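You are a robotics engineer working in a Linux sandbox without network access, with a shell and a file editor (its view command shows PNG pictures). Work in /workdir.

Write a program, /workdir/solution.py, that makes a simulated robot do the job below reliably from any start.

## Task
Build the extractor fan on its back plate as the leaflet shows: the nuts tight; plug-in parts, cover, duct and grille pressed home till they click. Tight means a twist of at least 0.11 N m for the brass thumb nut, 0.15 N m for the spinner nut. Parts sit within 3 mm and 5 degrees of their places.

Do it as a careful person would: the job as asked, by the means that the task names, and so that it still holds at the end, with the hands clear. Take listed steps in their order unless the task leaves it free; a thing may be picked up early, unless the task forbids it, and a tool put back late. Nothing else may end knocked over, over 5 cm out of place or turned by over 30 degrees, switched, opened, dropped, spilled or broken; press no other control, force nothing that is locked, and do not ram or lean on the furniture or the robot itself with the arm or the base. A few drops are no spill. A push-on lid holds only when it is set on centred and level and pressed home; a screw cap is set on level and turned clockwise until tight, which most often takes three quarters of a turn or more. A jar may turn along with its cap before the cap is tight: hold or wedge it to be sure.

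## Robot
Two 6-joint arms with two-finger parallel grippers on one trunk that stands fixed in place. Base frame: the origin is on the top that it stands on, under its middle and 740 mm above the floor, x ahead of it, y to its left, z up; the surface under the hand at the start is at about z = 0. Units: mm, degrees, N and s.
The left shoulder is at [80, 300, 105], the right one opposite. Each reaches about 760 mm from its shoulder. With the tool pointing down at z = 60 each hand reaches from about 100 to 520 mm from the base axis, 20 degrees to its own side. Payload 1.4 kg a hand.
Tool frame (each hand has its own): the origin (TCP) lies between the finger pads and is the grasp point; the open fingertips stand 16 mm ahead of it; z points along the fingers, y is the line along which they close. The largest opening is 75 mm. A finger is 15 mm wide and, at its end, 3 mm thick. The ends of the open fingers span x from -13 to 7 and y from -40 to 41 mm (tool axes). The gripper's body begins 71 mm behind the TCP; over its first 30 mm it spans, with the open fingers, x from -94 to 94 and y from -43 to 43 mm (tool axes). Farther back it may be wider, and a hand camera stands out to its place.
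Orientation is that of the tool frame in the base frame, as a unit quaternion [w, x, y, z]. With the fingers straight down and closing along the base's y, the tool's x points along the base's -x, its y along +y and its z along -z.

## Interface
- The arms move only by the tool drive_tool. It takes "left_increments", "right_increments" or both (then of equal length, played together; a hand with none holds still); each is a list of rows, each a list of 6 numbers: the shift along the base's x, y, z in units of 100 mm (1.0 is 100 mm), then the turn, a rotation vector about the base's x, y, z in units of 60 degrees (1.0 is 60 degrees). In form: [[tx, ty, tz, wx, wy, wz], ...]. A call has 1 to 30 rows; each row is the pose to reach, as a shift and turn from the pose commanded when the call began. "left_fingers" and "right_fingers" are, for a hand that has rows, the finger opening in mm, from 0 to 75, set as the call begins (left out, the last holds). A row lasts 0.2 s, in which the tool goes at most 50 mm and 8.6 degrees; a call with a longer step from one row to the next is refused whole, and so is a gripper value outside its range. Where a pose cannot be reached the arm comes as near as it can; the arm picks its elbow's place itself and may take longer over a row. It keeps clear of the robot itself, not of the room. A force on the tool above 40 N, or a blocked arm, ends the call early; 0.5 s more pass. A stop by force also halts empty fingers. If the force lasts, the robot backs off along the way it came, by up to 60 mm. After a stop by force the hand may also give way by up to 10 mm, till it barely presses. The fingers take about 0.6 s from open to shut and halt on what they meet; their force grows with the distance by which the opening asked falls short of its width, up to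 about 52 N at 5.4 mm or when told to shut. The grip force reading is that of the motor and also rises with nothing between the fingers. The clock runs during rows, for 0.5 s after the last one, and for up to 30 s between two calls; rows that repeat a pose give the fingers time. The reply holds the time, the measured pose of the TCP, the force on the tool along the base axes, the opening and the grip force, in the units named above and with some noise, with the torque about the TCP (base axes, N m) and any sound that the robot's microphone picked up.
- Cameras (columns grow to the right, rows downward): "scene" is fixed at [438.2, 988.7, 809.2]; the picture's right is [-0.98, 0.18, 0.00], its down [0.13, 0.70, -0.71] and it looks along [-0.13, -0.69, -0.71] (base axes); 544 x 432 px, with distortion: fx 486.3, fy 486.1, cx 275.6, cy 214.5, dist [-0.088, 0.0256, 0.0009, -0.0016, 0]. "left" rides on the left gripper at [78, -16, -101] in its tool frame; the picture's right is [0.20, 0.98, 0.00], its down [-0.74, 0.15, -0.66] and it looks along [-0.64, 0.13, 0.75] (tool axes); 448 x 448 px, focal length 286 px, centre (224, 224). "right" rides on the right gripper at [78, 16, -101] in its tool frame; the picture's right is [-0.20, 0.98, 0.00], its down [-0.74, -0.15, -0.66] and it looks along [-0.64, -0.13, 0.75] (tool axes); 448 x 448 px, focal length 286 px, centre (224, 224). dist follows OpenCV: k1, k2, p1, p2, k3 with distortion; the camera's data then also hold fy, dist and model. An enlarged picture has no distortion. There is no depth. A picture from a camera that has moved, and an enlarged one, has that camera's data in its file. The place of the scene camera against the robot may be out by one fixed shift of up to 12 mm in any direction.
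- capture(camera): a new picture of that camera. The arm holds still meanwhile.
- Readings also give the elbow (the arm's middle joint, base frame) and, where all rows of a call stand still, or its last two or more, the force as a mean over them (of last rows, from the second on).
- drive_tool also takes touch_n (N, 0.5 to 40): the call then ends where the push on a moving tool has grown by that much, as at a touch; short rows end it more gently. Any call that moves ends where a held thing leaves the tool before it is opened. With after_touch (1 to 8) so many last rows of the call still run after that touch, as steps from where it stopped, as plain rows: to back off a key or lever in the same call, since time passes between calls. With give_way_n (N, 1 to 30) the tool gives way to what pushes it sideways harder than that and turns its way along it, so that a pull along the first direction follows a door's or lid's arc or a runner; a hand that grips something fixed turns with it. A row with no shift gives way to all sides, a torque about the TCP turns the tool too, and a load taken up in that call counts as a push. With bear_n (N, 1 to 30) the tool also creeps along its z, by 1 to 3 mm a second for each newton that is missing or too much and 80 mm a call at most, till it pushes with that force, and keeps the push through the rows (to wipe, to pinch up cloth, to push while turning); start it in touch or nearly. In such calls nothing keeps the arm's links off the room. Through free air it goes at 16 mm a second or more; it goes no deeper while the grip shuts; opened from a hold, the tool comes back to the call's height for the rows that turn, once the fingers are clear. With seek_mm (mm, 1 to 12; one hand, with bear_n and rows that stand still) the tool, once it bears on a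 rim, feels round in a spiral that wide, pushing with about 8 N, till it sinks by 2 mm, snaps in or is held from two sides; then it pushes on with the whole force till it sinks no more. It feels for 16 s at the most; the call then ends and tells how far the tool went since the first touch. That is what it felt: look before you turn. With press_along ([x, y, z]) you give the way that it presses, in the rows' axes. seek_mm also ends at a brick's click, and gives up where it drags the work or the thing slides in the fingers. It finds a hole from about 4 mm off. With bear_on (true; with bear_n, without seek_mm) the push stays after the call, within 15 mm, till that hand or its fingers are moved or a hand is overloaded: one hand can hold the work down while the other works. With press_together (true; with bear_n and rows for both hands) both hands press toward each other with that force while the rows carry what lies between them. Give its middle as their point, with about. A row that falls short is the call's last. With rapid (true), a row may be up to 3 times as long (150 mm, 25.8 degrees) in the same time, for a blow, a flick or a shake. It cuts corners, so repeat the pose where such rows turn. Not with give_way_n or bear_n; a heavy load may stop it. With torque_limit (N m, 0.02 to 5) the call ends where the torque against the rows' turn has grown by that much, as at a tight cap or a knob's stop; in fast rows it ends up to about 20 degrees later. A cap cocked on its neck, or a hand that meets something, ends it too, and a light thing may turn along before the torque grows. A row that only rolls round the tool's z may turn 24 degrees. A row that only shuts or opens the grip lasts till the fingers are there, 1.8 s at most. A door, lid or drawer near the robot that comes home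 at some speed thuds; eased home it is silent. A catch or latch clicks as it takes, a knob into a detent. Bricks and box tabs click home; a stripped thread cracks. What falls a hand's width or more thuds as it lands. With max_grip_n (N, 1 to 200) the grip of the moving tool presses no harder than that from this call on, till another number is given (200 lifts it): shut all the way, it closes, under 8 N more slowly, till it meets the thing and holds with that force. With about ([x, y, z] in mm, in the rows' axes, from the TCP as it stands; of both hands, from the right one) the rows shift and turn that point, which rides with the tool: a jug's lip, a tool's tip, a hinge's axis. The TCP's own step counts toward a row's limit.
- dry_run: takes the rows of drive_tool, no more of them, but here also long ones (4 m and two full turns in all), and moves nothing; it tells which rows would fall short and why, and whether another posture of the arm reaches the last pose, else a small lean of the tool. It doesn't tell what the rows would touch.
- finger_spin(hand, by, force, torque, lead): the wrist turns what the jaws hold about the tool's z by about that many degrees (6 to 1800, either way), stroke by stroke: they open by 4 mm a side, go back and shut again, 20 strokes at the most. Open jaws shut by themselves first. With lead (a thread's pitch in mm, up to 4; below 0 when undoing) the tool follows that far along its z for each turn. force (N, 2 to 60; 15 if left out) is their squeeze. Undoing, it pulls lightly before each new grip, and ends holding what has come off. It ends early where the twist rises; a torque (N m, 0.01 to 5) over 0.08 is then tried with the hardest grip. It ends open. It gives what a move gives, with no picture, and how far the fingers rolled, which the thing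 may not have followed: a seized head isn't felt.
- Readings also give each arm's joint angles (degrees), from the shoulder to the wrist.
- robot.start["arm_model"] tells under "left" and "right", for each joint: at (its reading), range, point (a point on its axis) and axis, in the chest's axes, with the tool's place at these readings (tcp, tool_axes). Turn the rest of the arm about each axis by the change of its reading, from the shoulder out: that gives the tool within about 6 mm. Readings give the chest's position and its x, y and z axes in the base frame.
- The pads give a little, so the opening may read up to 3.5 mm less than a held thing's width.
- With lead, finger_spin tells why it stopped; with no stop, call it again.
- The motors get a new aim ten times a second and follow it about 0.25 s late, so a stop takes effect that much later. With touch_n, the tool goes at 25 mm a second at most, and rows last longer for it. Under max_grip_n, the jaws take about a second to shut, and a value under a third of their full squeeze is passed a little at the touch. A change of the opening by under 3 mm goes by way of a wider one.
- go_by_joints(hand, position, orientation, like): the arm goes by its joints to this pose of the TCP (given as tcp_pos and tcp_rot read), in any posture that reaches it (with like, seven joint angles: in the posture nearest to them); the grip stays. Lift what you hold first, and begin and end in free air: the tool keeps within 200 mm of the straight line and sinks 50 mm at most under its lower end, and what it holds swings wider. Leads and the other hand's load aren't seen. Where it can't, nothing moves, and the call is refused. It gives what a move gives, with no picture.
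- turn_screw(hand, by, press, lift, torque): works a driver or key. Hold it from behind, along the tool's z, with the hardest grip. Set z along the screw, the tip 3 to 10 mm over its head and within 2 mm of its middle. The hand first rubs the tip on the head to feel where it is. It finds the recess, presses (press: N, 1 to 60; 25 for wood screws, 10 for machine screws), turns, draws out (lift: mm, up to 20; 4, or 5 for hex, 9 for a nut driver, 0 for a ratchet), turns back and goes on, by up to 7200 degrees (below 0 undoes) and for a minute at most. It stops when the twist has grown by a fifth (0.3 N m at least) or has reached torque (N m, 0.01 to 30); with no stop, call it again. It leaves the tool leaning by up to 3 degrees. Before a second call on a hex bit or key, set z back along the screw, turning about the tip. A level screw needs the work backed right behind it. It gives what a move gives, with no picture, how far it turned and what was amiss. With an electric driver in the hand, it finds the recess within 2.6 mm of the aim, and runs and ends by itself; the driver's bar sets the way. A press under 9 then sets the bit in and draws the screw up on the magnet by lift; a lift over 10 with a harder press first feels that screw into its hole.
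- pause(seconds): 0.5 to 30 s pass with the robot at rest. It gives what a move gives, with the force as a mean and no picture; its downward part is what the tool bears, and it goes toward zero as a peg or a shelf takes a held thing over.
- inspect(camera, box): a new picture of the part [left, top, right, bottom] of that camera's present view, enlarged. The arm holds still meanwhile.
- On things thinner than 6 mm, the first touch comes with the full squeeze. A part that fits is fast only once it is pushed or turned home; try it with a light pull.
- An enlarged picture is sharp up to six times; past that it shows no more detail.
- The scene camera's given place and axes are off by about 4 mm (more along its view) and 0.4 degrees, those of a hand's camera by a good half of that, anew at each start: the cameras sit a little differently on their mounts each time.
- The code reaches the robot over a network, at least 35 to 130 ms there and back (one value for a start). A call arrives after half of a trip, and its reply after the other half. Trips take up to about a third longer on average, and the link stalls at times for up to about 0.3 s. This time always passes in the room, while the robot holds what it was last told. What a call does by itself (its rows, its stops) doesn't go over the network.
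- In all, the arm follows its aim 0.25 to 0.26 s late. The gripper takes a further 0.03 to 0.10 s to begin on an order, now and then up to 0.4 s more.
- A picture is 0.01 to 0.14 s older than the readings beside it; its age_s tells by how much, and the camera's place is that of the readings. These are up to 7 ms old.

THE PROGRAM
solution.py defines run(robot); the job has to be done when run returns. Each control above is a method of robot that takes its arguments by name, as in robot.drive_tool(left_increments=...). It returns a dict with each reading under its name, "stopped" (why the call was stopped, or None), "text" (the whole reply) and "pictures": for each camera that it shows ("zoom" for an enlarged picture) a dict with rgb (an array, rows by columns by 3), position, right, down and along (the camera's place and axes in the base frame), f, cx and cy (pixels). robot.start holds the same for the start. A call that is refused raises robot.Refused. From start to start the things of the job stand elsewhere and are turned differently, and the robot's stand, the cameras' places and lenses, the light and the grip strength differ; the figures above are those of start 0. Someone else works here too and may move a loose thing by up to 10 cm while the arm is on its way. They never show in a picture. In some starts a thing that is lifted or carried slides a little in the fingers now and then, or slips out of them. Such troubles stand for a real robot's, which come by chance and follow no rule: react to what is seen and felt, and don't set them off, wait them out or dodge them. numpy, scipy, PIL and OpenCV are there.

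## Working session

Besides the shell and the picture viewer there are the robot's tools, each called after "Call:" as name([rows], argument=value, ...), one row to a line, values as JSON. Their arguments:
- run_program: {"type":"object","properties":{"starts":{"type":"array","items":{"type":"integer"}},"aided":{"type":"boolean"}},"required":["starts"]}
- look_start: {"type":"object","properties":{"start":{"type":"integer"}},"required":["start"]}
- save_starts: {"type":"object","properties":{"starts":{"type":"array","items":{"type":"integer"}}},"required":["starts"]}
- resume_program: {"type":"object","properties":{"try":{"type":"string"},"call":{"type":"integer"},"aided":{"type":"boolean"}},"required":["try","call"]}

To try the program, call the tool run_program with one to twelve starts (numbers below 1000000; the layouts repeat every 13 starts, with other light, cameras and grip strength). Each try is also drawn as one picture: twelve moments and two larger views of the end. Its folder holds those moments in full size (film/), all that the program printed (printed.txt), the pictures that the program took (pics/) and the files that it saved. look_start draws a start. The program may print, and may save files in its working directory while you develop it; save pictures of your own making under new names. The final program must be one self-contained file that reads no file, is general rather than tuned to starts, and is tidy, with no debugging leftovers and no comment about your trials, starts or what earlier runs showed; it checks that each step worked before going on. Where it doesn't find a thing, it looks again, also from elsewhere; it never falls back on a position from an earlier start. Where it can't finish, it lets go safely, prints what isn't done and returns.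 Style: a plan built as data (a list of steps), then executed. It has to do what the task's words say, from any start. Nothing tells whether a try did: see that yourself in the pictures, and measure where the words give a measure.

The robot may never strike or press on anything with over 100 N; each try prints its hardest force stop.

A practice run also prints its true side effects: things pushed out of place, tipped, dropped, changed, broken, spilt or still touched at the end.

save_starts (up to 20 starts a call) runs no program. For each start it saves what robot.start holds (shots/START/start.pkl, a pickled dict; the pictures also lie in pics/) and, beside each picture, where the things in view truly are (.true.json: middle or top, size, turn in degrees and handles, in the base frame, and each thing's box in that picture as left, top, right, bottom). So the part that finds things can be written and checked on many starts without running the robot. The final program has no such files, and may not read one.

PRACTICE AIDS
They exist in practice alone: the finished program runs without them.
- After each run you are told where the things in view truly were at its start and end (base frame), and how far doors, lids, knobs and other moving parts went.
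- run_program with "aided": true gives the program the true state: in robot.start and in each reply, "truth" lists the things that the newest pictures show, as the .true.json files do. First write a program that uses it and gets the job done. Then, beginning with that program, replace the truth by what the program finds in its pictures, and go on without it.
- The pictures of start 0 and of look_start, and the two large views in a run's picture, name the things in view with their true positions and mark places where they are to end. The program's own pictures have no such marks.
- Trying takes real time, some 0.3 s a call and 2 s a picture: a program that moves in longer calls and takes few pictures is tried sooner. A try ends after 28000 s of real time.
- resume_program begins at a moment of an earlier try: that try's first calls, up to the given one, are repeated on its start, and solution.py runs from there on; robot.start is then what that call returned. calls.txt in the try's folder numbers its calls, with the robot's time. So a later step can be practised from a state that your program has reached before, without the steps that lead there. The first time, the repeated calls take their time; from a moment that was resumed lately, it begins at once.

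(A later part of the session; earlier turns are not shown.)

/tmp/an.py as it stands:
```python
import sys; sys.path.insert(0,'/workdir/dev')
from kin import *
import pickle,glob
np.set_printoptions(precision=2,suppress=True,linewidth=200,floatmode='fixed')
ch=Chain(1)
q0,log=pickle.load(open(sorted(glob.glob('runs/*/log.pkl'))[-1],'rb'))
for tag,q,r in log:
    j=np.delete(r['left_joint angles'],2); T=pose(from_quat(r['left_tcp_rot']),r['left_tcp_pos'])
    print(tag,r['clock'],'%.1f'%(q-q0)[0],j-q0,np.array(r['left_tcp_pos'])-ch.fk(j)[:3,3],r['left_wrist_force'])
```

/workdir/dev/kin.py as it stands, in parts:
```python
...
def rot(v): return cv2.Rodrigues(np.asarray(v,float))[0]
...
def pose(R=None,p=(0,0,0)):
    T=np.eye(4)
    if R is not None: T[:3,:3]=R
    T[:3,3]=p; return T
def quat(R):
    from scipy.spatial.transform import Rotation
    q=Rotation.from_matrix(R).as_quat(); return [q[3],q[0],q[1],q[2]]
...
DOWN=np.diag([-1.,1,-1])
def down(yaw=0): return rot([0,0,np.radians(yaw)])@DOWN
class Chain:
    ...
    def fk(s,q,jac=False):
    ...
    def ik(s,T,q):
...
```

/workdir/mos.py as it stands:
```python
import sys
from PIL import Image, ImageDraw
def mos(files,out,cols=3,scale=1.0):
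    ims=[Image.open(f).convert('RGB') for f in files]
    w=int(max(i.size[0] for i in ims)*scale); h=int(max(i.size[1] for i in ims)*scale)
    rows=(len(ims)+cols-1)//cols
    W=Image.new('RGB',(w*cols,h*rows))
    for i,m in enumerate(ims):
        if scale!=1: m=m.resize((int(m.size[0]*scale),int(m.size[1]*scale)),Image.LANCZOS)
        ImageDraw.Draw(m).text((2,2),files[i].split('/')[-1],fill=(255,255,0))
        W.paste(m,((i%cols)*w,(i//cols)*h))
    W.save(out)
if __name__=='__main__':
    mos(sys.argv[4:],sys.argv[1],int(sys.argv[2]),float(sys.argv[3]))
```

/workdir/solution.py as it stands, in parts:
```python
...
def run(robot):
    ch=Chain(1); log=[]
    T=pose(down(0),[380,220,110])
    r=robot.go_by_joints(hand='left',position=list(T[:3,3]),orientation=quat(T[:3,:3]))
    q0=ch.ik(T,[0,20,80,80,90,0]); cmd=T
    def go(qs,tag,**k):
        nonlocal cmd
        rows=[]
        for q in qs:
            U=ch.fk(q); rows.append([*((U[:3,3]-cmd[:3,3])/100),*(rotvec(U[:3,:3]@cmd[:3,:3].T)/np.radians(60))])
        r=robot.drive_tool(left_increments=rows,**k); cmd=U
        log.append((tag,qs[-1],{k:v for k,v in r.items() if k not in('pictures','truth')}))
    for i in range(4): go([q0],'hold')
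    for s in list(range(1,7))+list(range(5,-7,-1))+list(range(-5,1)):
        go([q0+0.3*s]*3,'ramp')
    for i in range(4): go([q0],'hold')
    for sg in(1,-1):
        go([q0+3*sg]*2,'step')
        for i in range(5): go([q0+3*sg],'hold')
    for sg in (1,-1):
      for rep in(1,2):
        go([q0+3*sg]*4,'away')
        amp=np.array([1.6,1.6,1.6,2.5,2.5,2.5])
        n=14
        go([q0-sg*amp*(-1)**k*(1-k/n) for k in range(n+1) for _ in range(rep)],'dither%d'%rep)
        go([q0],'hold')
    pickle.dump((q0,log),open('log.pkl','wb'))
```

```bash
cd /workdir; python3 /tmp/an.py
```

```text
Traceback (most recent call last):
  File "/tmp/an.py", line 6, in <module>
    q0,log=pickle.load(open(sorted(glob.glob('runs/*/log.pkl'))[-1],'rb'))
                            ~~~~~~~~~~~~~~~~~~~~~~~~~~~~~~~~~~~^^^^
IndexError: list index out of range
```

```bash
cd /workdir; python3 - <<'E'
s=open('solution.py').read()
s=s.replace("go([q0+3*sg]*2,'step')","go([q0,q0+1.5*sg,q0+3*sg],'step') if sg>0 else go([q0+1.5,q0,q0-1.5,q0-3],'step')")
s=s.replace("    for sg in (1,-1):\n      for rep","    go([q0-1.5,q0],'back')\n    for sg in (1,-1):\n      for rep")
s=s.replace("go([q0+3*sg]*4,'away')","go([q0+1*sg,q0+2*sg,q0+2*sg,q0+2*sg],'away')")
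s=s.replace("amp=np.array([1.6,1.6,1.6,2.5,2.5,2.5])","amp=np.array([1,1,1,1,1,1.])")
s=s.replace("go([q0-sg*amp*(-1)**k*(1-k/n) for k in range(n+1) for _ in range(rep)],'dither%d'%rep)","go([q0-sg*amp*(-1)**k*(1-k/n) for k in range(n+1) for _ in range(rep)],'dither%d'%rep,rapid=True)")
s=s.replace("range(1,7))+list(range(5,-7,-1))+list(range(-5,1)","range(1,9))+list(range(7,-7,-1))+list(range(-5,1)")
open('solution.py','w').write(s)
E
```

```text
(no output)
```

Call:
run_program(starts=[6], aided=true)

```text
start 6: the program ran to its end; ended at 82 s after 62 calls; force stops 0; side effects: none; picture: runs/005_start6/film.png
truly, at the start (base frame, mm): motor grommet middle [278.0, 73.0, 5.0], turned -43.0 degrees; motor grommet middle [458.0, 551.0, 5.0], turned 62.0 degrees; motor grommet middle [321.0, 37.0, 5.0], turned -57.0 degrees; fan motor middle [374.0, -87.0, 39.0], turned 68.0 degrees; impeller middle [510.0, 14.0, 15.0], turned 166.0 degrees; brass thumb nut middle [244.0, 250.0, 11.0], turned 15.0 degrees; brass thumb nut middle [222.0, 107.0, 11.0], turned -133.0 degrees; brass thumb nut middle [540.0, 296.0, 11.0], turned 124.0 degrees; spinner nut middle [229.0, 188.0, 10.0], turned 5.0 degrees; motor capacitor middle [267.0, -203.0, 16.0], turned 115.0 degrees; timer module middle [504.0, 171.0, 15.0], turned -81.0 degrees; damp sensor middle [233.0, -16.0, 13.0], turned 116.0 degrees; wiring cover middle [534.0, -175.0, 21.0], turned 17.0 degrees; fan duct middle [501.0, 422.0, 46.0], turned -130.0 degrees; fan grille middle [303.0, 425.0, 12.0], turned 76.0 degrees
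truly, at the end (base frame, mm): motor grommet middle [278.0, 73.0, 5.0], turned -43.0 degrees; motor grommet middle [458.0, 551.0, 5.0], turned 62.0 degrees; motor grommet middle [321.0, 37.0, 5.0], turned -57.0 degrees; fan motor middle [374.0, -87.0, 39.0], turned 68.0 degrees; impeller middle [510.0, 14.0, 15.0], turned 166.0 degrees; brass thumb nut middle [244.0, 250.0, 11.0], turned 15.0 degrees; brass thumb nut middle [222.0, 107.0, 11.0], turned -133.0 degrees; spinner nut middle [229.0, 188.0, 10.0], turned 5.0 degrees; motor capacitor middle [267.0, -203.0, 16.0], turned 115.0 degrees; timer module middle [504.0, 171.0, 15.0], turned -81.0 degrees; damp sensor middle [233.0, -16.0, 13.0], turned 116.0 degrees; wiring cover middle [534.0, -175.0, 21.0], turned 17.0 degrees; fan duct middle [501.0, 422.0, 46.0], turned -130.0 degrees; fan grille middle [303.0, 425.0, 12.0], turned 76.0 degrees; fan leaflet middle [707.0, 185.0, 133.0], turned -91.0 degrees
```

```bash
cd /workdir; python3 /tmp/an.py
```

```text
hold 2.4 0.0 [ 0.10 -0.96  1.16 -0.69 -0.30 -0.40] [ 0.21 -0.01  0.21] [-6.7, 1.7, -3.3]
hold 3.2 0.0 [ 0.10 -0.96  1.06 -0.69 -0.30 -0.40] [-0.10  0.08 -0.06] [-6.1, 2.1, -2.9]
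hold 4.0 0.0 [ 0.10 -0.96  1.06 -0.69 -0.30 -0.40] [-0.10 -0.02 -0.06] [-6.2, 2.0, -3.7]
hold 4.8 0.0 [ 0.10 -0.96  1.06 -0.69 -0.30 -0.40] [-0.00 -0.02 -0.06] [-5.8, 1.4, -3.7]
ramp 5.9 0.3 [ 0.30 -0.66  1.06 -0.29 -0.20 -0.10] [-0.17 -0.02  0.17] [-6.8, 2.6, -2.0]
ramp 7.1 0.6 [ 0.40 -0.56  1.06 -0.29  0.10  0.20] [ 0.08 -0.19  0.16] [-3.2, 1.1, 0.0]
ramp 8.3 0.9 [ 0.50 -0.06  1.06  0.31  0.40  0.20] [-0.15  0.16  0.09] [-3.9, 2.4, -0.7]
ramp 9.5 1.2 [0.80 0.04 1.06 0.41 0.60 0.50] [-0.25  0.07 -0.14] [-2.4, 1.0, -0.4]
ramp 10.7 1.5 [1.00 0.84 1.16 1.11 0.80 0.80] [0.36 0.16 0.22] [-2.2, 1.3, -0.8]
ramp 11.8 1.8 [1.20 0.84 1.16 1.21 1.00 1.10] [ 0.42 -0.10 -0.25] [1.5, 0.5, 1.8]
ramp 13.0 2.1 [1.60 1.24 1.16 1.41 1.60 1.60] [-0.29 -0.15 -0.07] [-0.1, 1.5, 0.9]
ramp 14.2 2.4 [1.90 1.34 1.76 1.61 1.80 2.00] [-0.46  0.16 -0.32] [-0.9, 1.0, 1.6]
ramp 15.4 2.1 [1.90 1.34 1.76 1.71 1.80 2.00] [-0.06  0.15 -0.33] [0.0, 1.5, 1.0]
ramp 16.6 1.8 [1.70 1.34 1.76 1.71 1.80 1.90] [ 0.15 -0.09 -0.03] [-0.8, 0.5, 0.4]
ramp 17.8 1.5 [1.60 1.34 1.76 1.61 1.80 1.90] [-0.30 -0.02  0.08] [-2.7, 1.8, -1.3]
ramp 18.9 1.2 [1.50 1.24 1.76 1.61 1.70 1.60] [ 0.02  0.10 -0.06] [0.5, -0.8, -0.1]
ramp 20.1 0.9 [1.30 1.24 1.66 1.31 1.50 1.30] [-0.25  0.07  0.09] [-0.2, -1.5, -0.6]
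ramp 21.3 0.6 [0.90 1.24 1.66 1.01 1.30 1.00] [0.02 0.05 0.18] [-1.4, -1.2, -1.7]
ramp 22.5 0.3 [0.70 1.14 1.56 0.81 1.10 0.70] [-0.27 -0.11 -0.31] [-0.1, -0.5, -3.1]
ramp 23.7 0.0 [0.40 1.14 1.06 0.61 0.90 0.30] [-0.27  0.29 -0.26] [-1.2, -1.3, -2.6]
ramp 24.9 -0.3 [0.20 1.14 0.56 0.41 0.60 0.10] [ 0.15 -0.06  0.15] [1.1, -1.4, -1.9]
ramp 26.1 -0.6 [ 0.00  0.64  0.46 -0.29  0.30 -0.10] [-0.12  0.06 -0.04] [1.0, -1.2, -1.8]
ramp 27.2 -0.9 [-0.40  0.24  0.46 -0.59  0.00 -0.40] [-0.01 -0.29 -0.01] [-0.6, -0.8, -2.3]
ramp 28.4 -1.2 [-0.70  0.04  0.26 -0.79 -0.50 -0.60] [ 0.04 -0.17  0.03] [0.3, -1.0, -3.4]
ramp 29.6 -1.5 [-1.00 -0.26 -0.34 -0.99 -0.80 -0.80] [-0.34  0.09  0.24] [-0.1, -1.0, -3.8]
ramp 30.8 -1.8 [-1.40 -0.36 -1.04 -0.99 -1.20 -1.30] [ 0.05  0.01 -0.14] [1.3, -0.5, -2.0]
ramp 32.0 -1.5 [-1.40 -0.36 -1.04 -0.99 -1.20 -1.30] [ 0.05 -0.29 -0.24] [2.1, -0.1, -1.3]
ramp 33.1 -1.2 [-1.20 -0.26 -1.04 -0.99 -1.10 -1.20] [-0.26 -0.14  0.13] [1.2, -0.7, -1.1]
ramp 34.3 -0.9 [-1.10 -0.26 -1.04 -0.99 -1.10 -1.20] [-0.13  0.03  0.03] [3.1, 0.1, 0.7]
ramp 35.5 -0.6 [-1.00 -0.26 -1.04 -0.89 -1.10 -1.20] [ 0.12  0.23 -0.13] [2.5, 0.8, 0.9]
ramp 36.7 -0.3 [-0.90 -0.26 -0.94 -0.89 -1.10 -1.10] [0.16 0.49 0.05] [5.2, 0.3, 2.3]
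ramp 37.9 0.0 [-0.40 -0.26 -0.84 -0.69 -0.70 -0.60] [-0.05  0.04 -0.32] [2.9, 0.6, 2.4]
hold 38.6 0.0 [-0.40 -0.26 -0.84 -0.69 -0.70 -0.60] [-0.15  0.04 -0.42] [2.6, 1.1, 1.8]
hold 39.4 0.0 [-0.40 -0.26 -0.84 -0.69 -0.70 -0.60] [-0.25  0.04 -0.42] [2.4, 0.0, 1.5]
hold 40.2 0.0 [-0.40 -0.26 -0.84 -0.69 -0.70 -0.60] [-0.35 -0.06 -0.52] [2.5, 0.2, 1.8]
hold 41.0 0.0 [-0.40 -0.26 -0.74 -0.69 -0.70 -0.60] [-0.05 -0.14 -0.14] [1.9, 0.4, 1.7]
step 42.3 3.0 [2.60 1.84 2.56 2.01 2.00 2.20] [-0.22 -0.09  0.11] [0.4, 0.7, 1.8]
hold 43.0 3.0 [2.60 1.94 2.56 2.41 2.40 2.70] [-0.32 -0.06 -0.12] [-1.6, 1.4, 1.2]
hold 43.8 3.0 [2.60 1.94 2.56 2.41 2.40 2.70] [-0.32 -0.16 -0.22] [-2.0, 0.7, 1.2]
hold 44.6 3.0 [2.60 1.94 2.56 2.41 2.40 2.70] [-0.42 -0.16 -0.22] [-1.9, 1.7, 0.6]
hold 45.5 3.0 [2.70 1.94 2.56 2.41 2.40 2.70] [-0.27  0.36 -0.32] [-2.0, 1.8, 1.1]
hold 46.2 3.0 [2.70 1.94 2.56 2.41 2.40 2.70] [-0.37  0.36 -0.32] [-2.1, 0.9, 1.7]
step 47.6 -3.0 [-2.30 -1.86 -2.24 -1.79 -1.60 -1.90] [-0.02 -0.13 -0.21] [-1.4, -0.4, -2.7]
hold 48.4 -3.0 [-2.30 -1.86 -2.44 -1.99 -2.00 -2.40] [-0.31 -0.29  0.16] [-1.5, -0.6, -2.6]
hold 49.2 -3.0 [-2.30 -1.86 -2.44 -1.99 -2.00 -2.40] [-0.21 -0.29  0.26] [-0.9, -1.3, -2.8]
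hold 50.0 -3.0 [-2.30 -1.86 -2.44 -1.99 -2.00 -2.40] [-0.11 -0.19  0.36] [-0.7, -1.3, -2.7]
hold 50.7 -3.0 [-2.30 -1.96 -2.44 -1.99 -2.10 -2.40] [ 0.08  0.09 -0.13] [-1.3, -0.4, -2.9]
hold 51.5 -3.0 [-2.30 -1.96 -2.54 -1.99 -2.10 -2.40] [-0.20  0.15 -0.45] [-1.4, -0.3, -3.1]
back 52.5 0.0 [-0.20 -1.36 -0.94 -0.79 -0.90 -0.70] [ 0.18 -0.30  0.24] [-0.4, 0.0, 2.6]
away 53.9 2.0 [1.50 0.84 1.56 1.11 1.30 1.50] [-0.19 -0.03 -0.24] [-0.5, 1.3, 2.1]
dither1 57.5 0.0 [0.30 0.64 0.76 0.41 0.60 0.40] [-0.40 -0.16 -0.31] [-1.6, -0.1, -1.8]
hold 58.3 0.0 [0.30 0.64 0.76 0.41 0.60 0.40] [-0.10 -0.16 -0.21] [0.1, -0.1, -1.6]
away 59.7 2.0 [1.60 0.94 1.36 1.21 1.20 1.60] [ 0.30 -0.33  0.20] [-0.4, 1.0, 1.3]
dither2 66.3 0.0 [0.00 0.64 0.06 0.21 0.30 0.00] [ 0.07 -0.35 -0.28] [2.7, 0.8, 0.8]
hold 67.1 0.0 [0.00 0.64 0.06 0.21 0.30 0.00] [ 0.07 -0.35 -0.28] [2.7, -0.7, -0.4]
away 68.5 -2.0 [-1.50 -0.36 -1.64 -0.99 -1.20 -1.60] [ 0.22 -0.13 -0.24] [1.6, -0.7, -1.2]
dither1 72.1 0.0 [-0.40 -0.26 -0.24 -0.29 -0.40 -0.40] [ 0.03  0.28 -0.08] [-1.8, 1.5, 0.6]
hold 72.8 0.0 [-0.40 -0.26 -0.24 -0.29 -0.40 -0.30] [ 0.03  0.16 -0.08] [-1.8, 1.6, -0.1]
away 74.2 -2.0 [-1.80 -0.66 -1.04 -1.09 -1.30 -1.90] [-0.38 -0.20 -0.26] [-1.0, -1.0, -3.7]
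dither2 80.8 0.0 [ 0.00 -0.36 -0.04 -0.09  0.00 -0.10] [ 0.19 -0.03 -0.06] [-0.4, 0.1, 0.3]
hold 81.6 0.0 [ 0.00 -0.36 -0.04 -0.09  0.00 -0.10] [ 0.19 -0.03 -0.06] [0.2, 0.7, -0.4]
```

```bash
cd /workdir
cat > solution.py <<'E'
import sys; sys.path.insert(0,'/workdir/dev')
from kin import *
import pickle
def run(robot):
    log=[]
    def go(p,yaw,tilt=(0,0,0)):
        R=rot(np.radians(tilt))@down(yaw)
        robot.go_by_joints(hand='left',position=list(p),orientation=quat(R))
        return robot.pause(seconds=1.0)
    for p,yaw,tilt in [((400,200,130),0,(0,0,0)),((420,190,80),0,(0,0,0)),((380,230,100),60,(0,0,0)),((380,160,100),-70,(0,0,0)),((350,170,90),-110,(0,0,0)),((360,240,90),90,(0,0,0)),((330,200,130),0,(0,-35,0)),((300,200,80),0,(0,-50,0)),((340,140,80),-10,(0,-40,0))]:
        r=go(p,yaw,tilt)
        pics=[robot.capture(camera='left')['pictures']['left']]
        for b in ([0,0,224,224],[224,0,448,224],[112,0,336,224],[112,112,336,336]):
            pics.append(robot.inspect(camera='left',box=b)['pictures']['zoom'])
        log.append(({k:v for k,v in r.items() if k not in('pictures','truth')},pics))
    pickle.dump(log,open('log.pkl','wb'))
E
```

```text
(no output)
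```

Call:
run_program(starts=[6], aided=true)

```text
start 6: the program ran to its end; ended at 30 s after 63 calls; force stops 0; side effects: none; picture: runs/006_start6/film.png
truly, at the start (base frame, mm): motor grommet middle [278.0, 73.0, 5.0], turned -43.0 degrees; motor grommet middle [458.0, 551.0, 5.0], turned 62.0 degrees; motor grommet middle [321.0, 37.0, 5.0], turned -57.0 degrees; fan motor middle [374.0, -87.0, 39.0], turned 68.0 degrees; impeller middle [510.0, 14.0, 15.0], turned 166.0 degrees; brass thumb nut middle [244.0, 250.0, 11.0], turned 15.0 degrees; brass thumb nut middle [222.0, 107.0, 11.0], turned -133.0 degrees; brass thumb nut middle [540.0, 296.0, 11.0], turned 124.0 degrees; spinner nut middle [229.0, 188.0, 10.0], turned 5.0 degrees; motor capacitor middle [267.0, -203.0, 16.0], turned 115.0 degrees; timer module middle [504.0, 171.0, 15.0], turned -81.0 degrees; damp sensor middle [233.0, -16.0, 13.0], turned 116.0 degrees; wiring cover middle [534.0, -175.0, 21.0], turned 17.0 degrees; fan duct middle [501.0, 422.0, 46.0], turned -130.0 degrees; fan grille middle [303.0, 425.0, 12.0], turned 76.0 degrees
truly, at the end (base frame, mm): motor grommet middle [278.0, 73.0, 5.0], turned -43.0 degrees; motor grommet middle [458.0, 551.0, 5.0], turned 62.0 degrees; motor grommet middle [321.0, 37.0, 5.0], turned -57.0 degrees; fan motor middle [374.0, -87.0, 39.0], turned 68.0 degrees; impeller middle [510.0, 14.0, 15.0], turned 166.0 degrees; brass thumb nut middle [222.0, 107.0, 11.0], turned -133.0 degrees; brass thumb nut middle [540.0, 296.0, 11.0], turned 124.0 degrees; motor capacitor middle [267.0, -203.0, 16.0], turned 115.0 degrees; timer module middle [504.0, 171.0, 15.0], turned -81.0 degrees; damp sensor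 middle [233.0, -16.0, 13.0], turned 116.0 degrees; wiring cover middle [534.0, -175.0, 21.0], turned 17.0 degrees; fan duct middle [501.0, 422.0, 46.0], turned -130.0 degrees; fan grille middle [303.0, 425.0, 12.0], turned 76.0 degrees; fan leaflet middle [707.0, 185.0, 133.0], turned -91.0 degrees
```

```bash
cd /workdir/runs/006_start6/pics; python3 /workdir/mos.py /tmp/a.png 3 1 $(ls *left.png | tail -9); cat > /workdir/dev/cam.py <<'E'
import numpy as np, cv2, json
from PIL import Image
class View:
    def __init__(s,p):
        s.rgb=np.asarray(p['rgb']); s.T=np.eye(4); R=np.array([p['right'],p['down'],p['along']],float).T
        u,_,vt=np.linalg.svd(R); s.T[:3,:3]=u@vt; s.T[:3,3]=p['position']
        s.f=np.array([p['f'],p.get('fy',p['f'])]); s.c=np.array([p['cx'],p['cy']]); s.dist=np.array(p['dist']) if 'dist' in p else None
    def proj(s,P,T=None):
        T=s.T if T is None else T
        q=(np.asarray(P,float)-T[:3,3])@T[:3,:3]; x=q[...,:2]/q[...,2:]
        if s.dist is not None:
            k1,k2,p1,p2,k3=s.dist; r=(x**2).sum(-1); a,b=x[...,0],x[...,1]; g=1+k1*r+k2*r*r+k3*r**3
            x=np.stack([a*g+2*p1*a*b+p2*(r+2*a*a),b*g+p1*(r+2*b*b)+2*p2*a*b],-1)
        return x*s.f+s.c-0.5
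    def back(s,uv,z):
        x=(np.asarray(uv,float)+0.5-s.c)/s.f
        d=np.concatenate([x,np.ones(x.shape[:-1]+(1,))],-1)@s.T[:3,:3].T
        return s.T[:3,3]+d*((z-s.T[2,3])/d[...,2:])
def load(f):
    p=json.load(open(f.replace('.png','.json'))); p['rgb']=np.array(Image.open(f).convert('RGB')); return View(p)
def rectify(v,T,x0,x1,y0,y1,z,res,Tc=None):
    xs=np.arange(x0,x1,res)+res/2; ys=np.arange(y1,y0,-res)-res/2
    X,Y=np.meshgrid(xs,ys); P=np.stack([X,Y,np.full_like(X,z)],-1)@T[:3,:3].T+T[:3,3]
    uv=v.proj(P,Tc).astype(np.float32)
    return cv2.remap(v.rgb,uv[...,0],uv[...,1],cv2.INTER_CUBIC)
def grid(im,x0,x1,y0,y1,res,step=10):
    im=im.copy()
    for x in np.arange(np.ceil(x0/step)*step,x1,step):
        c=int(round((x-x0)/res)); im[::4,min(c,im.shape[1]-1)]=(0,255,255); cv2.putText(im,'%g'%x,(c+1,10),0,0.33,(255,255,0))
    for y in np.arange(np.ceil(y0/step)*step,y1,step):
        r=min(int(round((y1-y)/res)),im.shape[0]-1); im[r,::4]=(0,255,255); cv2.putText(im,'%g'%y,(1,r-1),0,0.33,(255,255,0))
    return im
E
cd /workdir/dev; python3 - <<'E'
from cam import *; from kin import *
v=load('../runs/002_start6/pics/014_zoom.png')
c=v.back([[51,119],[429,42],[490,321],[101,402]],10); print(c, np.linalg.norm(c-np.roll(c,1,0),axis=1))
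o=v.back([225,223.5],18); print(o); d=c[1]-c[0]+c[2]-c[3]; a=np.arctan2(d[1],d[0]); print(np.degrees(a))
T=pose(rot([0,0,a]),[o[0],o[1],0])
im=rectify(v,T,-100,150,-95,95,14,0.2); Image.fromarray(grid(im,-100,150,-95,95,0.2)).save('/tmp/b.png')
E
```

```text
[[474.43645009 306.7929528   10.        ]
 [473.81592082  73.33757172  10.        ]
 [297.47439813  74.01541519  10.        ]
 [298.4253557  307.88933921  10.        ]] [176.01450909 233.45620577 176.34282547 233.87585736]
[386.69055724 215.68581194  18.        ]
-90.19266761734949
```

View /tmp/a.png

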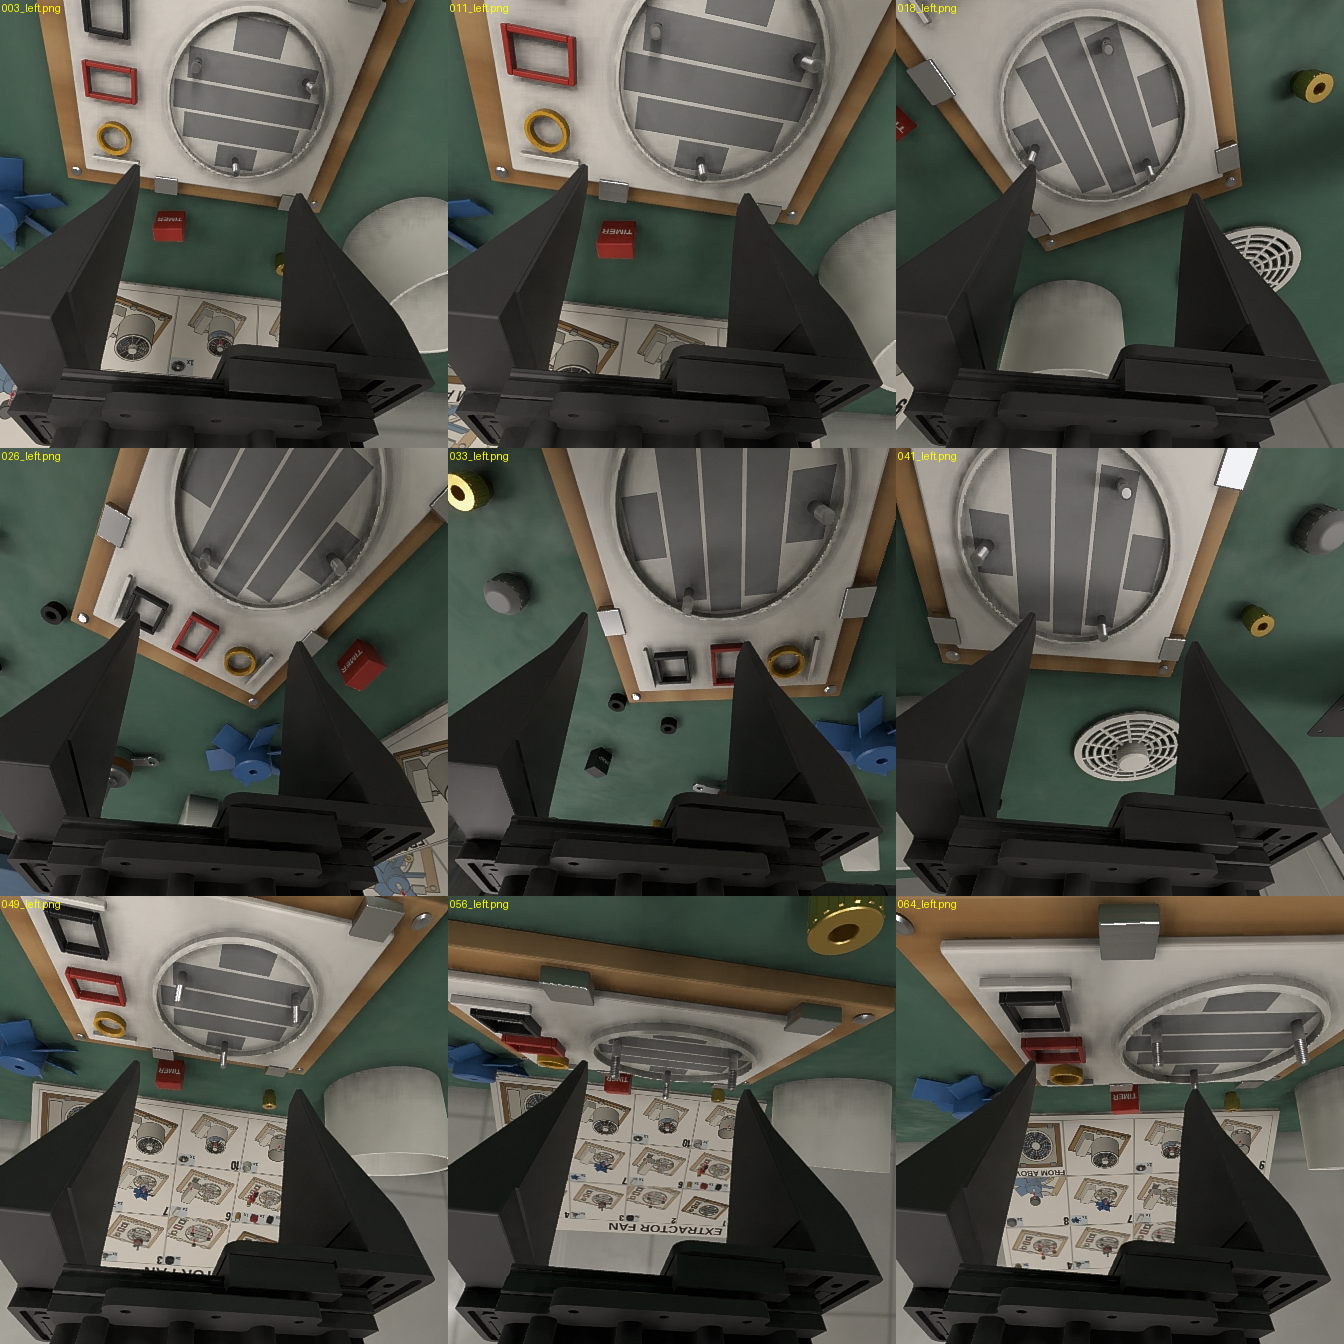

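View /tmp/b.png

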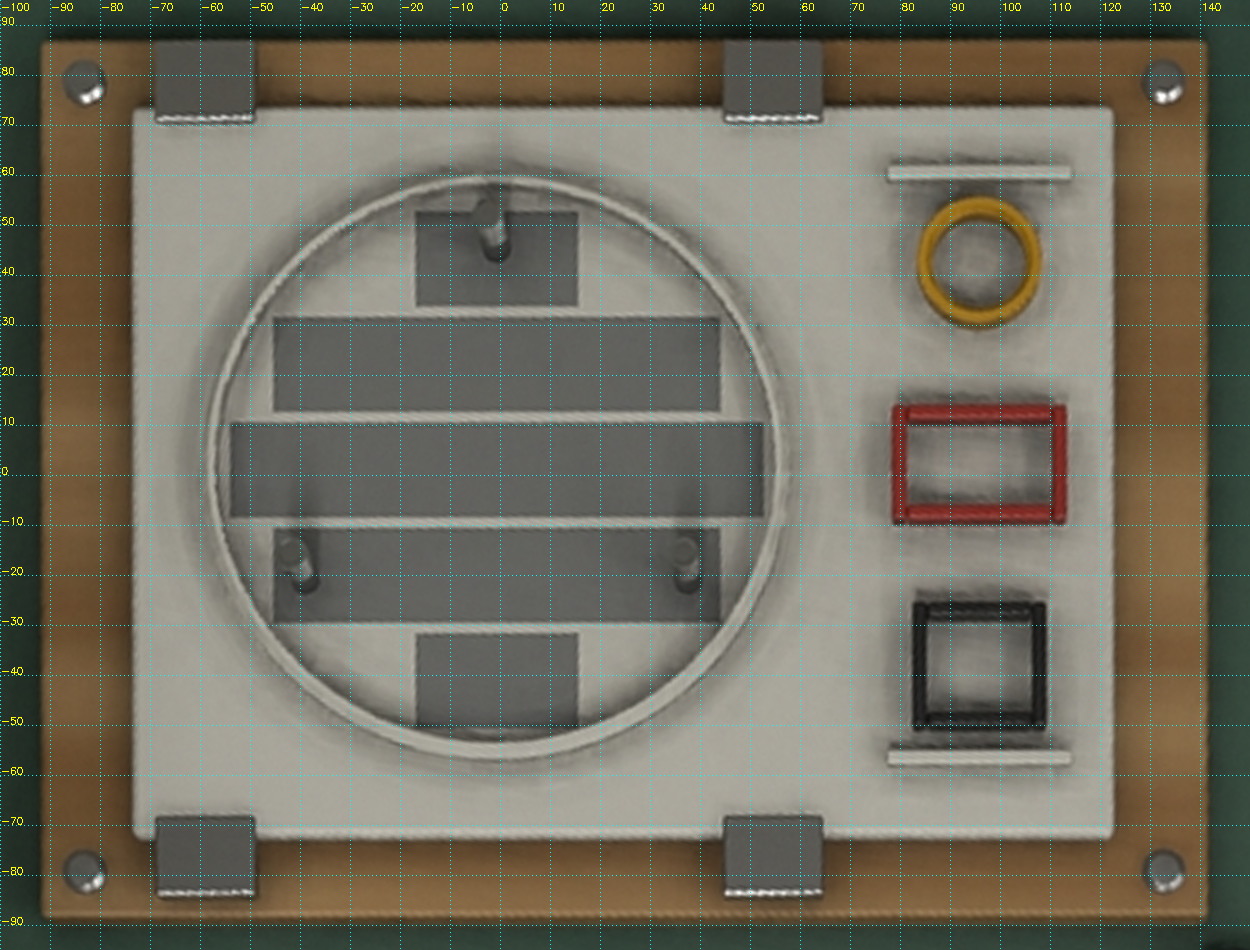

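```bash
cd /workdir/runs/006_start6/pics; python3 /workdir/mos.py /tmp/a.png 3 1.2 065_zoom.png 066_zoom.png 057_zoom.png 050_zoom.png 012_zoom.png 013_zoom.png
```

```text
(no output)
```

View /tmp/a.png

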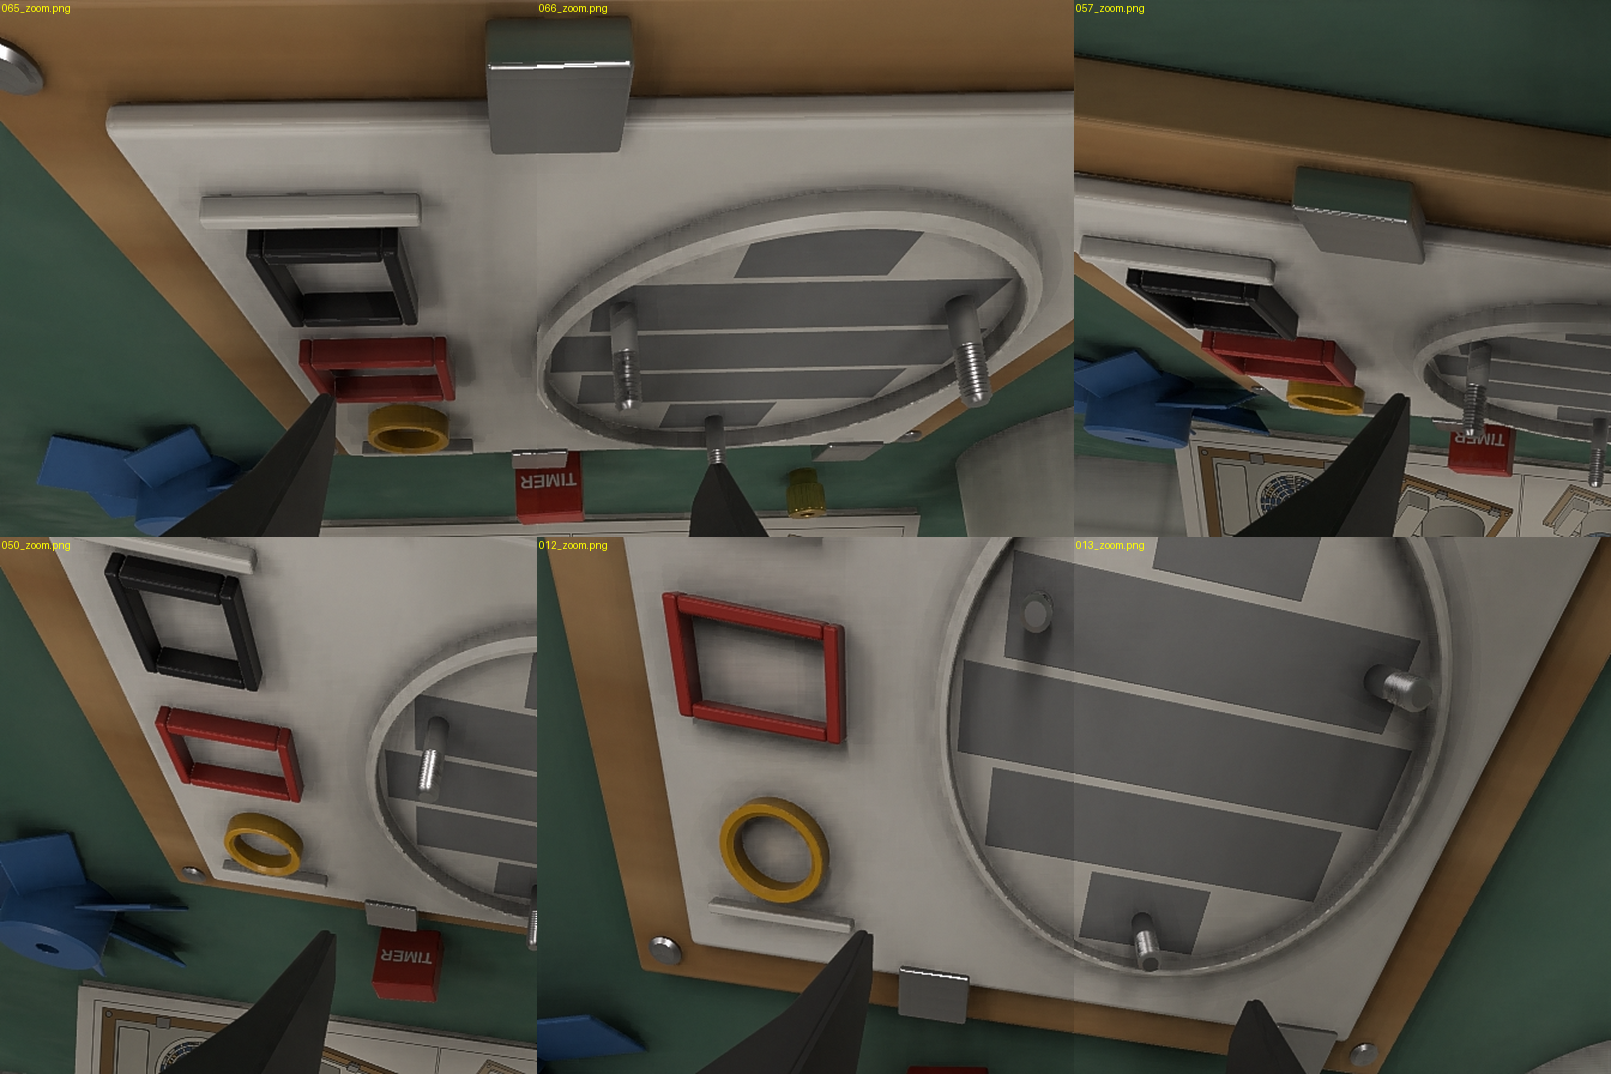

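```bash
cd /workdir; python3 - <<'E'
import json,numpy as np
for i in range(13):
    d=json.load(open(f'shots/{i}/pics/000_scene.true.json'))
    s=f'{i} n={len(d["things"])}: '
    for t in d['things']:
        x,y,_=t['centre']; L=np.hypot(x-60,y-300); R=np.hypot(x-60,y+300)
        if 'leaflet' in t['name']: s+=f'| leaflet {x:.0f},{y:.0f},{t["yaw"]:.0f}'
        elif L>455 or L<170 or x<90: s+=f'{t["name"].split()[-1][:5]}({x:.0f},{y:.0f}) L{L:.0f} R{R:.0f}; '
    print(s)
E
cd dev; python3 - <<'E'
from kin import *
ch=Chain(1)
lo=np.array([-148,-88,2,-88,2,-118]);hi=np.array([173,118,175,88,178,118])
for z in(12,60,130):
  for tilt in(0,15,30,45):
    q=np.array([0,20,80,80,90,0.]);res=[]
    for rs in(range(340,760,5),range(340,0,-5)):
        q=np.array([0,20,80,80,90,0.]);last=None
        for r in rs:
            T=pose(rot([0,-np.radians(tilt),0])@DOWN,[60+r,300,z]); q=ch.ik(T,q)
            if (q<lo+2).any() or (q>hi-2).any() or np.linalg.norm(ch.fk(q)[:3,3]-T[:3,3])>1 or q[2]<20: break
            last=(r,q.round().tolist())
        res.append(last)
    print(z,tilt,res)
E
```

```text
0 n=16: gromm(610,436) L567 R919; impel(316,-96) L472 R327; nut(526,67) L521 R593; capac(82,89) L212 R390; cover(306,-297) L646 R246; duct(641,231) L585 R787; | leaflet 657,-66,-135
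1 n=15: gromm(194,237) L148 R553; impel(449,61) L457 R531; nut(140,279) L83 R585; capac(485,-124) L600 R460; cover(651,-29) L676 R650; duct(460,530) L461 R921; | leaflet 718,271,-92
2 n=15: gromm(535,90) L519 R615; gromm(684,339) L625 R893; motor(132,204) L120 R509; impel(301,-105) L471 R310; cover(273,-254) L594 R218; duct(602,219) L548 R750; | leaflet 597,-116,-131
3 n=15: impel(204,-340) L656 R149; nut(590,-5) L611 R607; nut(499,-54) L564 R503; capac(13,-109) L412 R197; duct(639,209) L586 R771; grill(510,377) L457 R813; | leaflet 587,-204,-131
4 n=16: impel(459,-1) L500 R499; nut(280,-176) L524 R253; nut(345,-160) L541 R318; modul(517,86) L505 R598; senso(633,-142) L724 R594; cover(452,-134) L585 R426; duct(488,490) L468 R898; | leaflet 711,186,-89
5 n=16: gromm(207,285) L148 R603; motor(310,-127) L495 R304; impel(468,-141) L601 R438; nut(536,159) L496 R661; capac(274,-216) L559 R230; senso(479,-294) L727 R419; cover(653,-79) L704 R633; | leaflet 714,187,-88
6 n=15: gromm(458,551) L471 R939; motor(374,-87) L498 R379; impel(510,14) L533 R549; nut(540,296) L480 R765; capac(267,-203) L544 R229; modul(504,171) L462 R647; cover(534,-175) L671 R490; duct(501,422) L458 R846; 
7 n=16: motor(499,-43) L557 R509; impel(346,-138) L523 R329; modul(16,-136) L438 R170; senso(312,-309) L659 R252; duct(665,217) L611 R796; grill(545,432) L503 R878; | leaflet 628,-166,-139
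8 n=15: gromm(153,194) L141 R503; motor(386,-148) L554 R360; nut(299,-148) L508 R283; nut(548,194) L499 R694; nut(479,-62) L554 R482; capac(243,-172) L506 R223; senso(527,121) L500 R629; cover(451,-288) L706 R391; | leaflet 711,171,-92
9 n=16: gromm(533,183) L487 R676; impel(363,-139) L533 R343; duct(712,193) L661 R817; | leaflet 620,-186,-137
10 n=16: gromm(195,209) L163 R527; gromm(644,101) L617 R708; impel(462,-73) L548 R462; nut(616,53) L608 R659; nut(512,4) L540 R545; modul(371,-121) L523 R359; senso(297,-114) L477 R301; cover(238,-232) L561 R191; duct(684,253) L626 R834; grill(544,370) L489 R827; | leaflet 685,-112,-138
11 n=16: gromm(137,248) L93 R553; motor(542,137) L509 R651; impel(368,-105) L509 R365; nut(149,211) L126 R519; nut(308,-288) L638 R248; cover(521,-200) L680 R472; | leaflet 716,203,-90
12 n=15: nut(533,99) L514 R619; capac(468,-7) L511 R502; cover(173,-185) L498 R161; duct(718,274) L659 R873; grill(606,440) L564 R920; | leaflet 600,-76,-134
12 0 [(465, [0.0, 65.0, 31.0, 84.0, 90.0, 0.0]), (5, [-0.0, -58.0, 160.0, 78.0, 90.0, -0.0])]
12 15 [(530, [0.0, 67.0, 27.0, 72.0, 90.0, 0.0]), (10, [0.0, -80.0, 159.0, 85.0, 90.0, -0.0])]
12 30 [(595, [0.0, 67.0, 29.0, 54.0, 90.0, 0.0]), (65, [0.0, -85.0, 162.0, 73.0, 90.0, 0.0])]
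12 45 [(660, [0.0, 71.0, 27.0, 37.0, 90.0, 0.0]), (135, [0.0, -84.0, 169.0, 50.0, 90.0, 0.0])]
60 0 [(440, [0.0, 55.0, 39.0, 86.0, 90.0, 0.0]), (10, [0.0, -54.0, 149.0, 86.0, 90.0, 0.0])]
60 15 [(515, [0.0, 64.0, 21.0, 80.0, 90.0, 0.0]), (25, [0.0, -68.0, 148.0, 85.0, 90.0, 0.0])]
60 30 [(580, [0.0, 62.0, 27.0, 60.0, 90.0, 0.0]), (35, [0.0, -84.0, 149.0, 85.0, 90.0, 0.0])]
60 45 [(650, [0.0, 69.0, 20.0, 46.0, 90.0, 0.0]), (110, [0.0, -85.0, 157.0, 63.0, 90.0, 0.0])]
130 0 [(365, [0.0, 32.0, 62.0, 86.0, 90.0, 0.0]), (85, [0.0, -32.0, 126.0, 86.0, 90.0, 0.0])]
130 15 [(475, [0.0, 51.0, 29.0, 85.0, 90.0, 0.0]), (65, [0.0, -51.0, 131.0, 85.0, 90.0, 0.0])]
130 30 [(545, [0.0, 52.0, 30.0, 68.0, 90.0, 0.0]), (50, [0.0, -69.0, 133.0, 86.0, 90.0, 0.0])]
130 45 [(620, [0.0, 58.0, 25.0, 51.0, 90.0, 0.0]), (45, [0.0, -85.0, 135.0, 85.0, 90.0, 0.0])]
```

```bash
cd /workdir
cat > solution.py <<'E'
import sys; sys.path.insert(0,'/workdir/dev')
from kin import *
from cam import View
import pickle
def run(robot):
    log=[]
    def go(h,p,R):
        robot.go_by_joints(hand=h,position=list(map(float,p)),orientation=quat(R))
        return robot.pause(seconds=1.0)
    def zoom(cam,v,P,half):
        u=v.proj(P); c=np.clip(u,half,np.array(v.rgb.shape[1::-1])-half)
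        return robot.inspect(camera=cam,box=[int(c[0]-half),int(c[1]-half),int(c[0]+half),int(c[1]+half)])['pictures']['zoom']
    sv=View(robot.start['pictures']['scene'])
    H=rot([0,-np.pi/2,0])@DOWN
    for roll in(0,90,-90):
        r=go('left',(470,220,330),rot([np.radians(roll),0,0])@H)
        log.append(('grip',roll,{k:v for k,v in r.items() if k not in('pictures','truth')},[zoom('scene',sv,[410,220,330],70),zoom('scene',sv,[450,220,330],36)]))
    go('left',(300,300,160),DOWN)
    for name,h,P,half in[('grommet','left',(278,73,5),40),('nut','left',(244,250,11),45),('spinner','left',(229,188,10),50),('sensor','left',(233,-16,13),55),('timer','left',(504,171,15),60),('grille','left',(303,425,12),150),('duct','left',(501,422,46),170),
                   ('cap','right',(267,-203,16),55),('motor','right',(374,-87,39),130),('impeller','right',(510,14,15),140),('cover','right',(534,-175,21),150)]:
        P=np.array(P,float); b=np.array([60,300 if h=='left' else -300,0]); az=np.arctan2(P[1]-b[1],P[0]-b[0]); far=np.hypot(*(P-b)[:2])>430
        if name=='cap': go('left',(260,400,160),down(30))
        for tilt,yaw in ([(15,0),(40,0)] if far else [(0,35),(0,-45),(35,0)]):
            R=rot([0,0,az+np.radians(yaw)])@rot([0,-np.radians(tilt),0])@DOWN
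            d=(165 if half<100 else 235) + (40 if name=='duct' else 0)
            look=R@np.array([-0.42,0.11*(1 if h=='left' else -1),0.9])
            tcp=P-look*d-R@np.array([78,-16 if h=='left' else 16,-100])
            try:
                r=go(h,tcp+[0,0,0],R)
            except robot.Refused as e:
                print(name,tilt,e); continue
            full=robot.capture(camera=h)['pictures'][h]
            log.append((name,h,{k:v for k,v in r.items() if k not in('pictures','truth')},[full,zoom(h,View(full),P,min(half,150))]))
        go(h,b+[260*np.cos(az),260*np.sin(az),160],down(np.degrees(az)))
    pickle.dump(log,open('log.pkl','wb'))
E
```

```text
(no output)
```

Call:
run_program(starts=[6], aided=true)

```text
start 6: the program ran to its end; ended at 116 s after 136 calls; force stops 0; side effects: none; picture: runs/007_start6/film.png
truly, at the start (base frame, mm): motor grommet middle [278.0, 73.0, 5.0], turned -43.0 degrees; motor grommet middle [458.0, 551.0, 5.0], turned 62.0 degrees; motor grommet middle [321.0, 37.0, 5.0], turned -57.0 degrees; fan motor middle [374.0, -87.0, 39.0], turned 68.0 degrees; impeller middle [510.0, 14.0, 15.0], turned 166.0 degrees; brass thumb nut middle [244.0, 250.0, 11.0], turned 15.0 degrees; brass thumb nut middle [222.0, 107.0, 11.0], turned -133.0 degrees; brass thumb nut middle [540.0, 296.0, 11.0], turned 124.0 degrees; spinner nut middle [229.0, 188.0, 10.0], turned 5.0 degrees; motor capacitor middle [267.0, -203.0, 16.0], turned 115.0 degrees; timer module middle [504.0, 171.0, 15.0], turned -81.0 degrees; damp sensor middle [233.0, -16.0, 13.0], turned 116.0 degrees; wiring cover middle [534.0, -175.0, 21.0], turned 17.0 degrees; fan duct middle [501.0, 422.0, 46.0], turned -130.0 degrees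; fan grille middle [303.0, 425.0, 12.0], turned 76.0 degrees
truly, at the end (base frame, mm): motor grommet middle [278.0, 73.0, 5.0], turned -43.0 degrees; motor grommet middle [458.0, 551.0, 5.0], turned 62.0 degrees; motor grommet middle [321.0, 37.0, 5.0], turned -57.0 degrees; fan motor middle [374.0, -87.0, 39.0], turned 68.0 degrees; impeller middle [510.0, 14.0, 15.0], turned 166.0 degrees; brass thumb nut middle [244.0, 250.0, 11.0], turned 15.0 degrees; brass thumb nut middle [229.0, 93.0, 8.0], turned -156.0 degrees; brass thumb nut middle [540.0, 296.0, 11.0], turned 124.0 degrees; spinner nut middle [229.0, 188.0, 10.0], turned 5.0 degrees; motor capacitor middle [267.0, -203.0, 16.0], turned 115.0 degrees; timer module middle [504.0, 171.0, 15.0], turned -81.0 degrees; damp sensor middle [233.0, -16.0, 13.0], turned 116.0 degrees; wiring cover middle [534.0, -175.0, 21.0], turned 17.0 degrees; fan duct middle [501.0, 422.0, 46.0], turned -130.0 degrees; fan grille middle [303.0, 425.0, 12.0], turned 76.0 degrees
nut 35 it found no way there; nothing moved
spinner 35 it found no way there; nothing moved
grille 35 it found no way there; nothing moved
cap 35 it found no way there; nothing moved
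motor 0 it found no way there; nothing moved
impeller 15 it found no way there; nothing moved
```

```bash
cd /workdir/runs/007_start6/pics; f=($(ls *zoom.png)); python3 /workdir/mos.py /tmp/a.png 3 1 ${f[@]:0:6};  python3 /workdir/mos.py /tmp/b.png 5 0.72 ${f[@]:6:15}; python3 /workdir/mos.py /tmp/c.png 4 0.9 ${f[@]:21:20}
```

```text
(no output)
```

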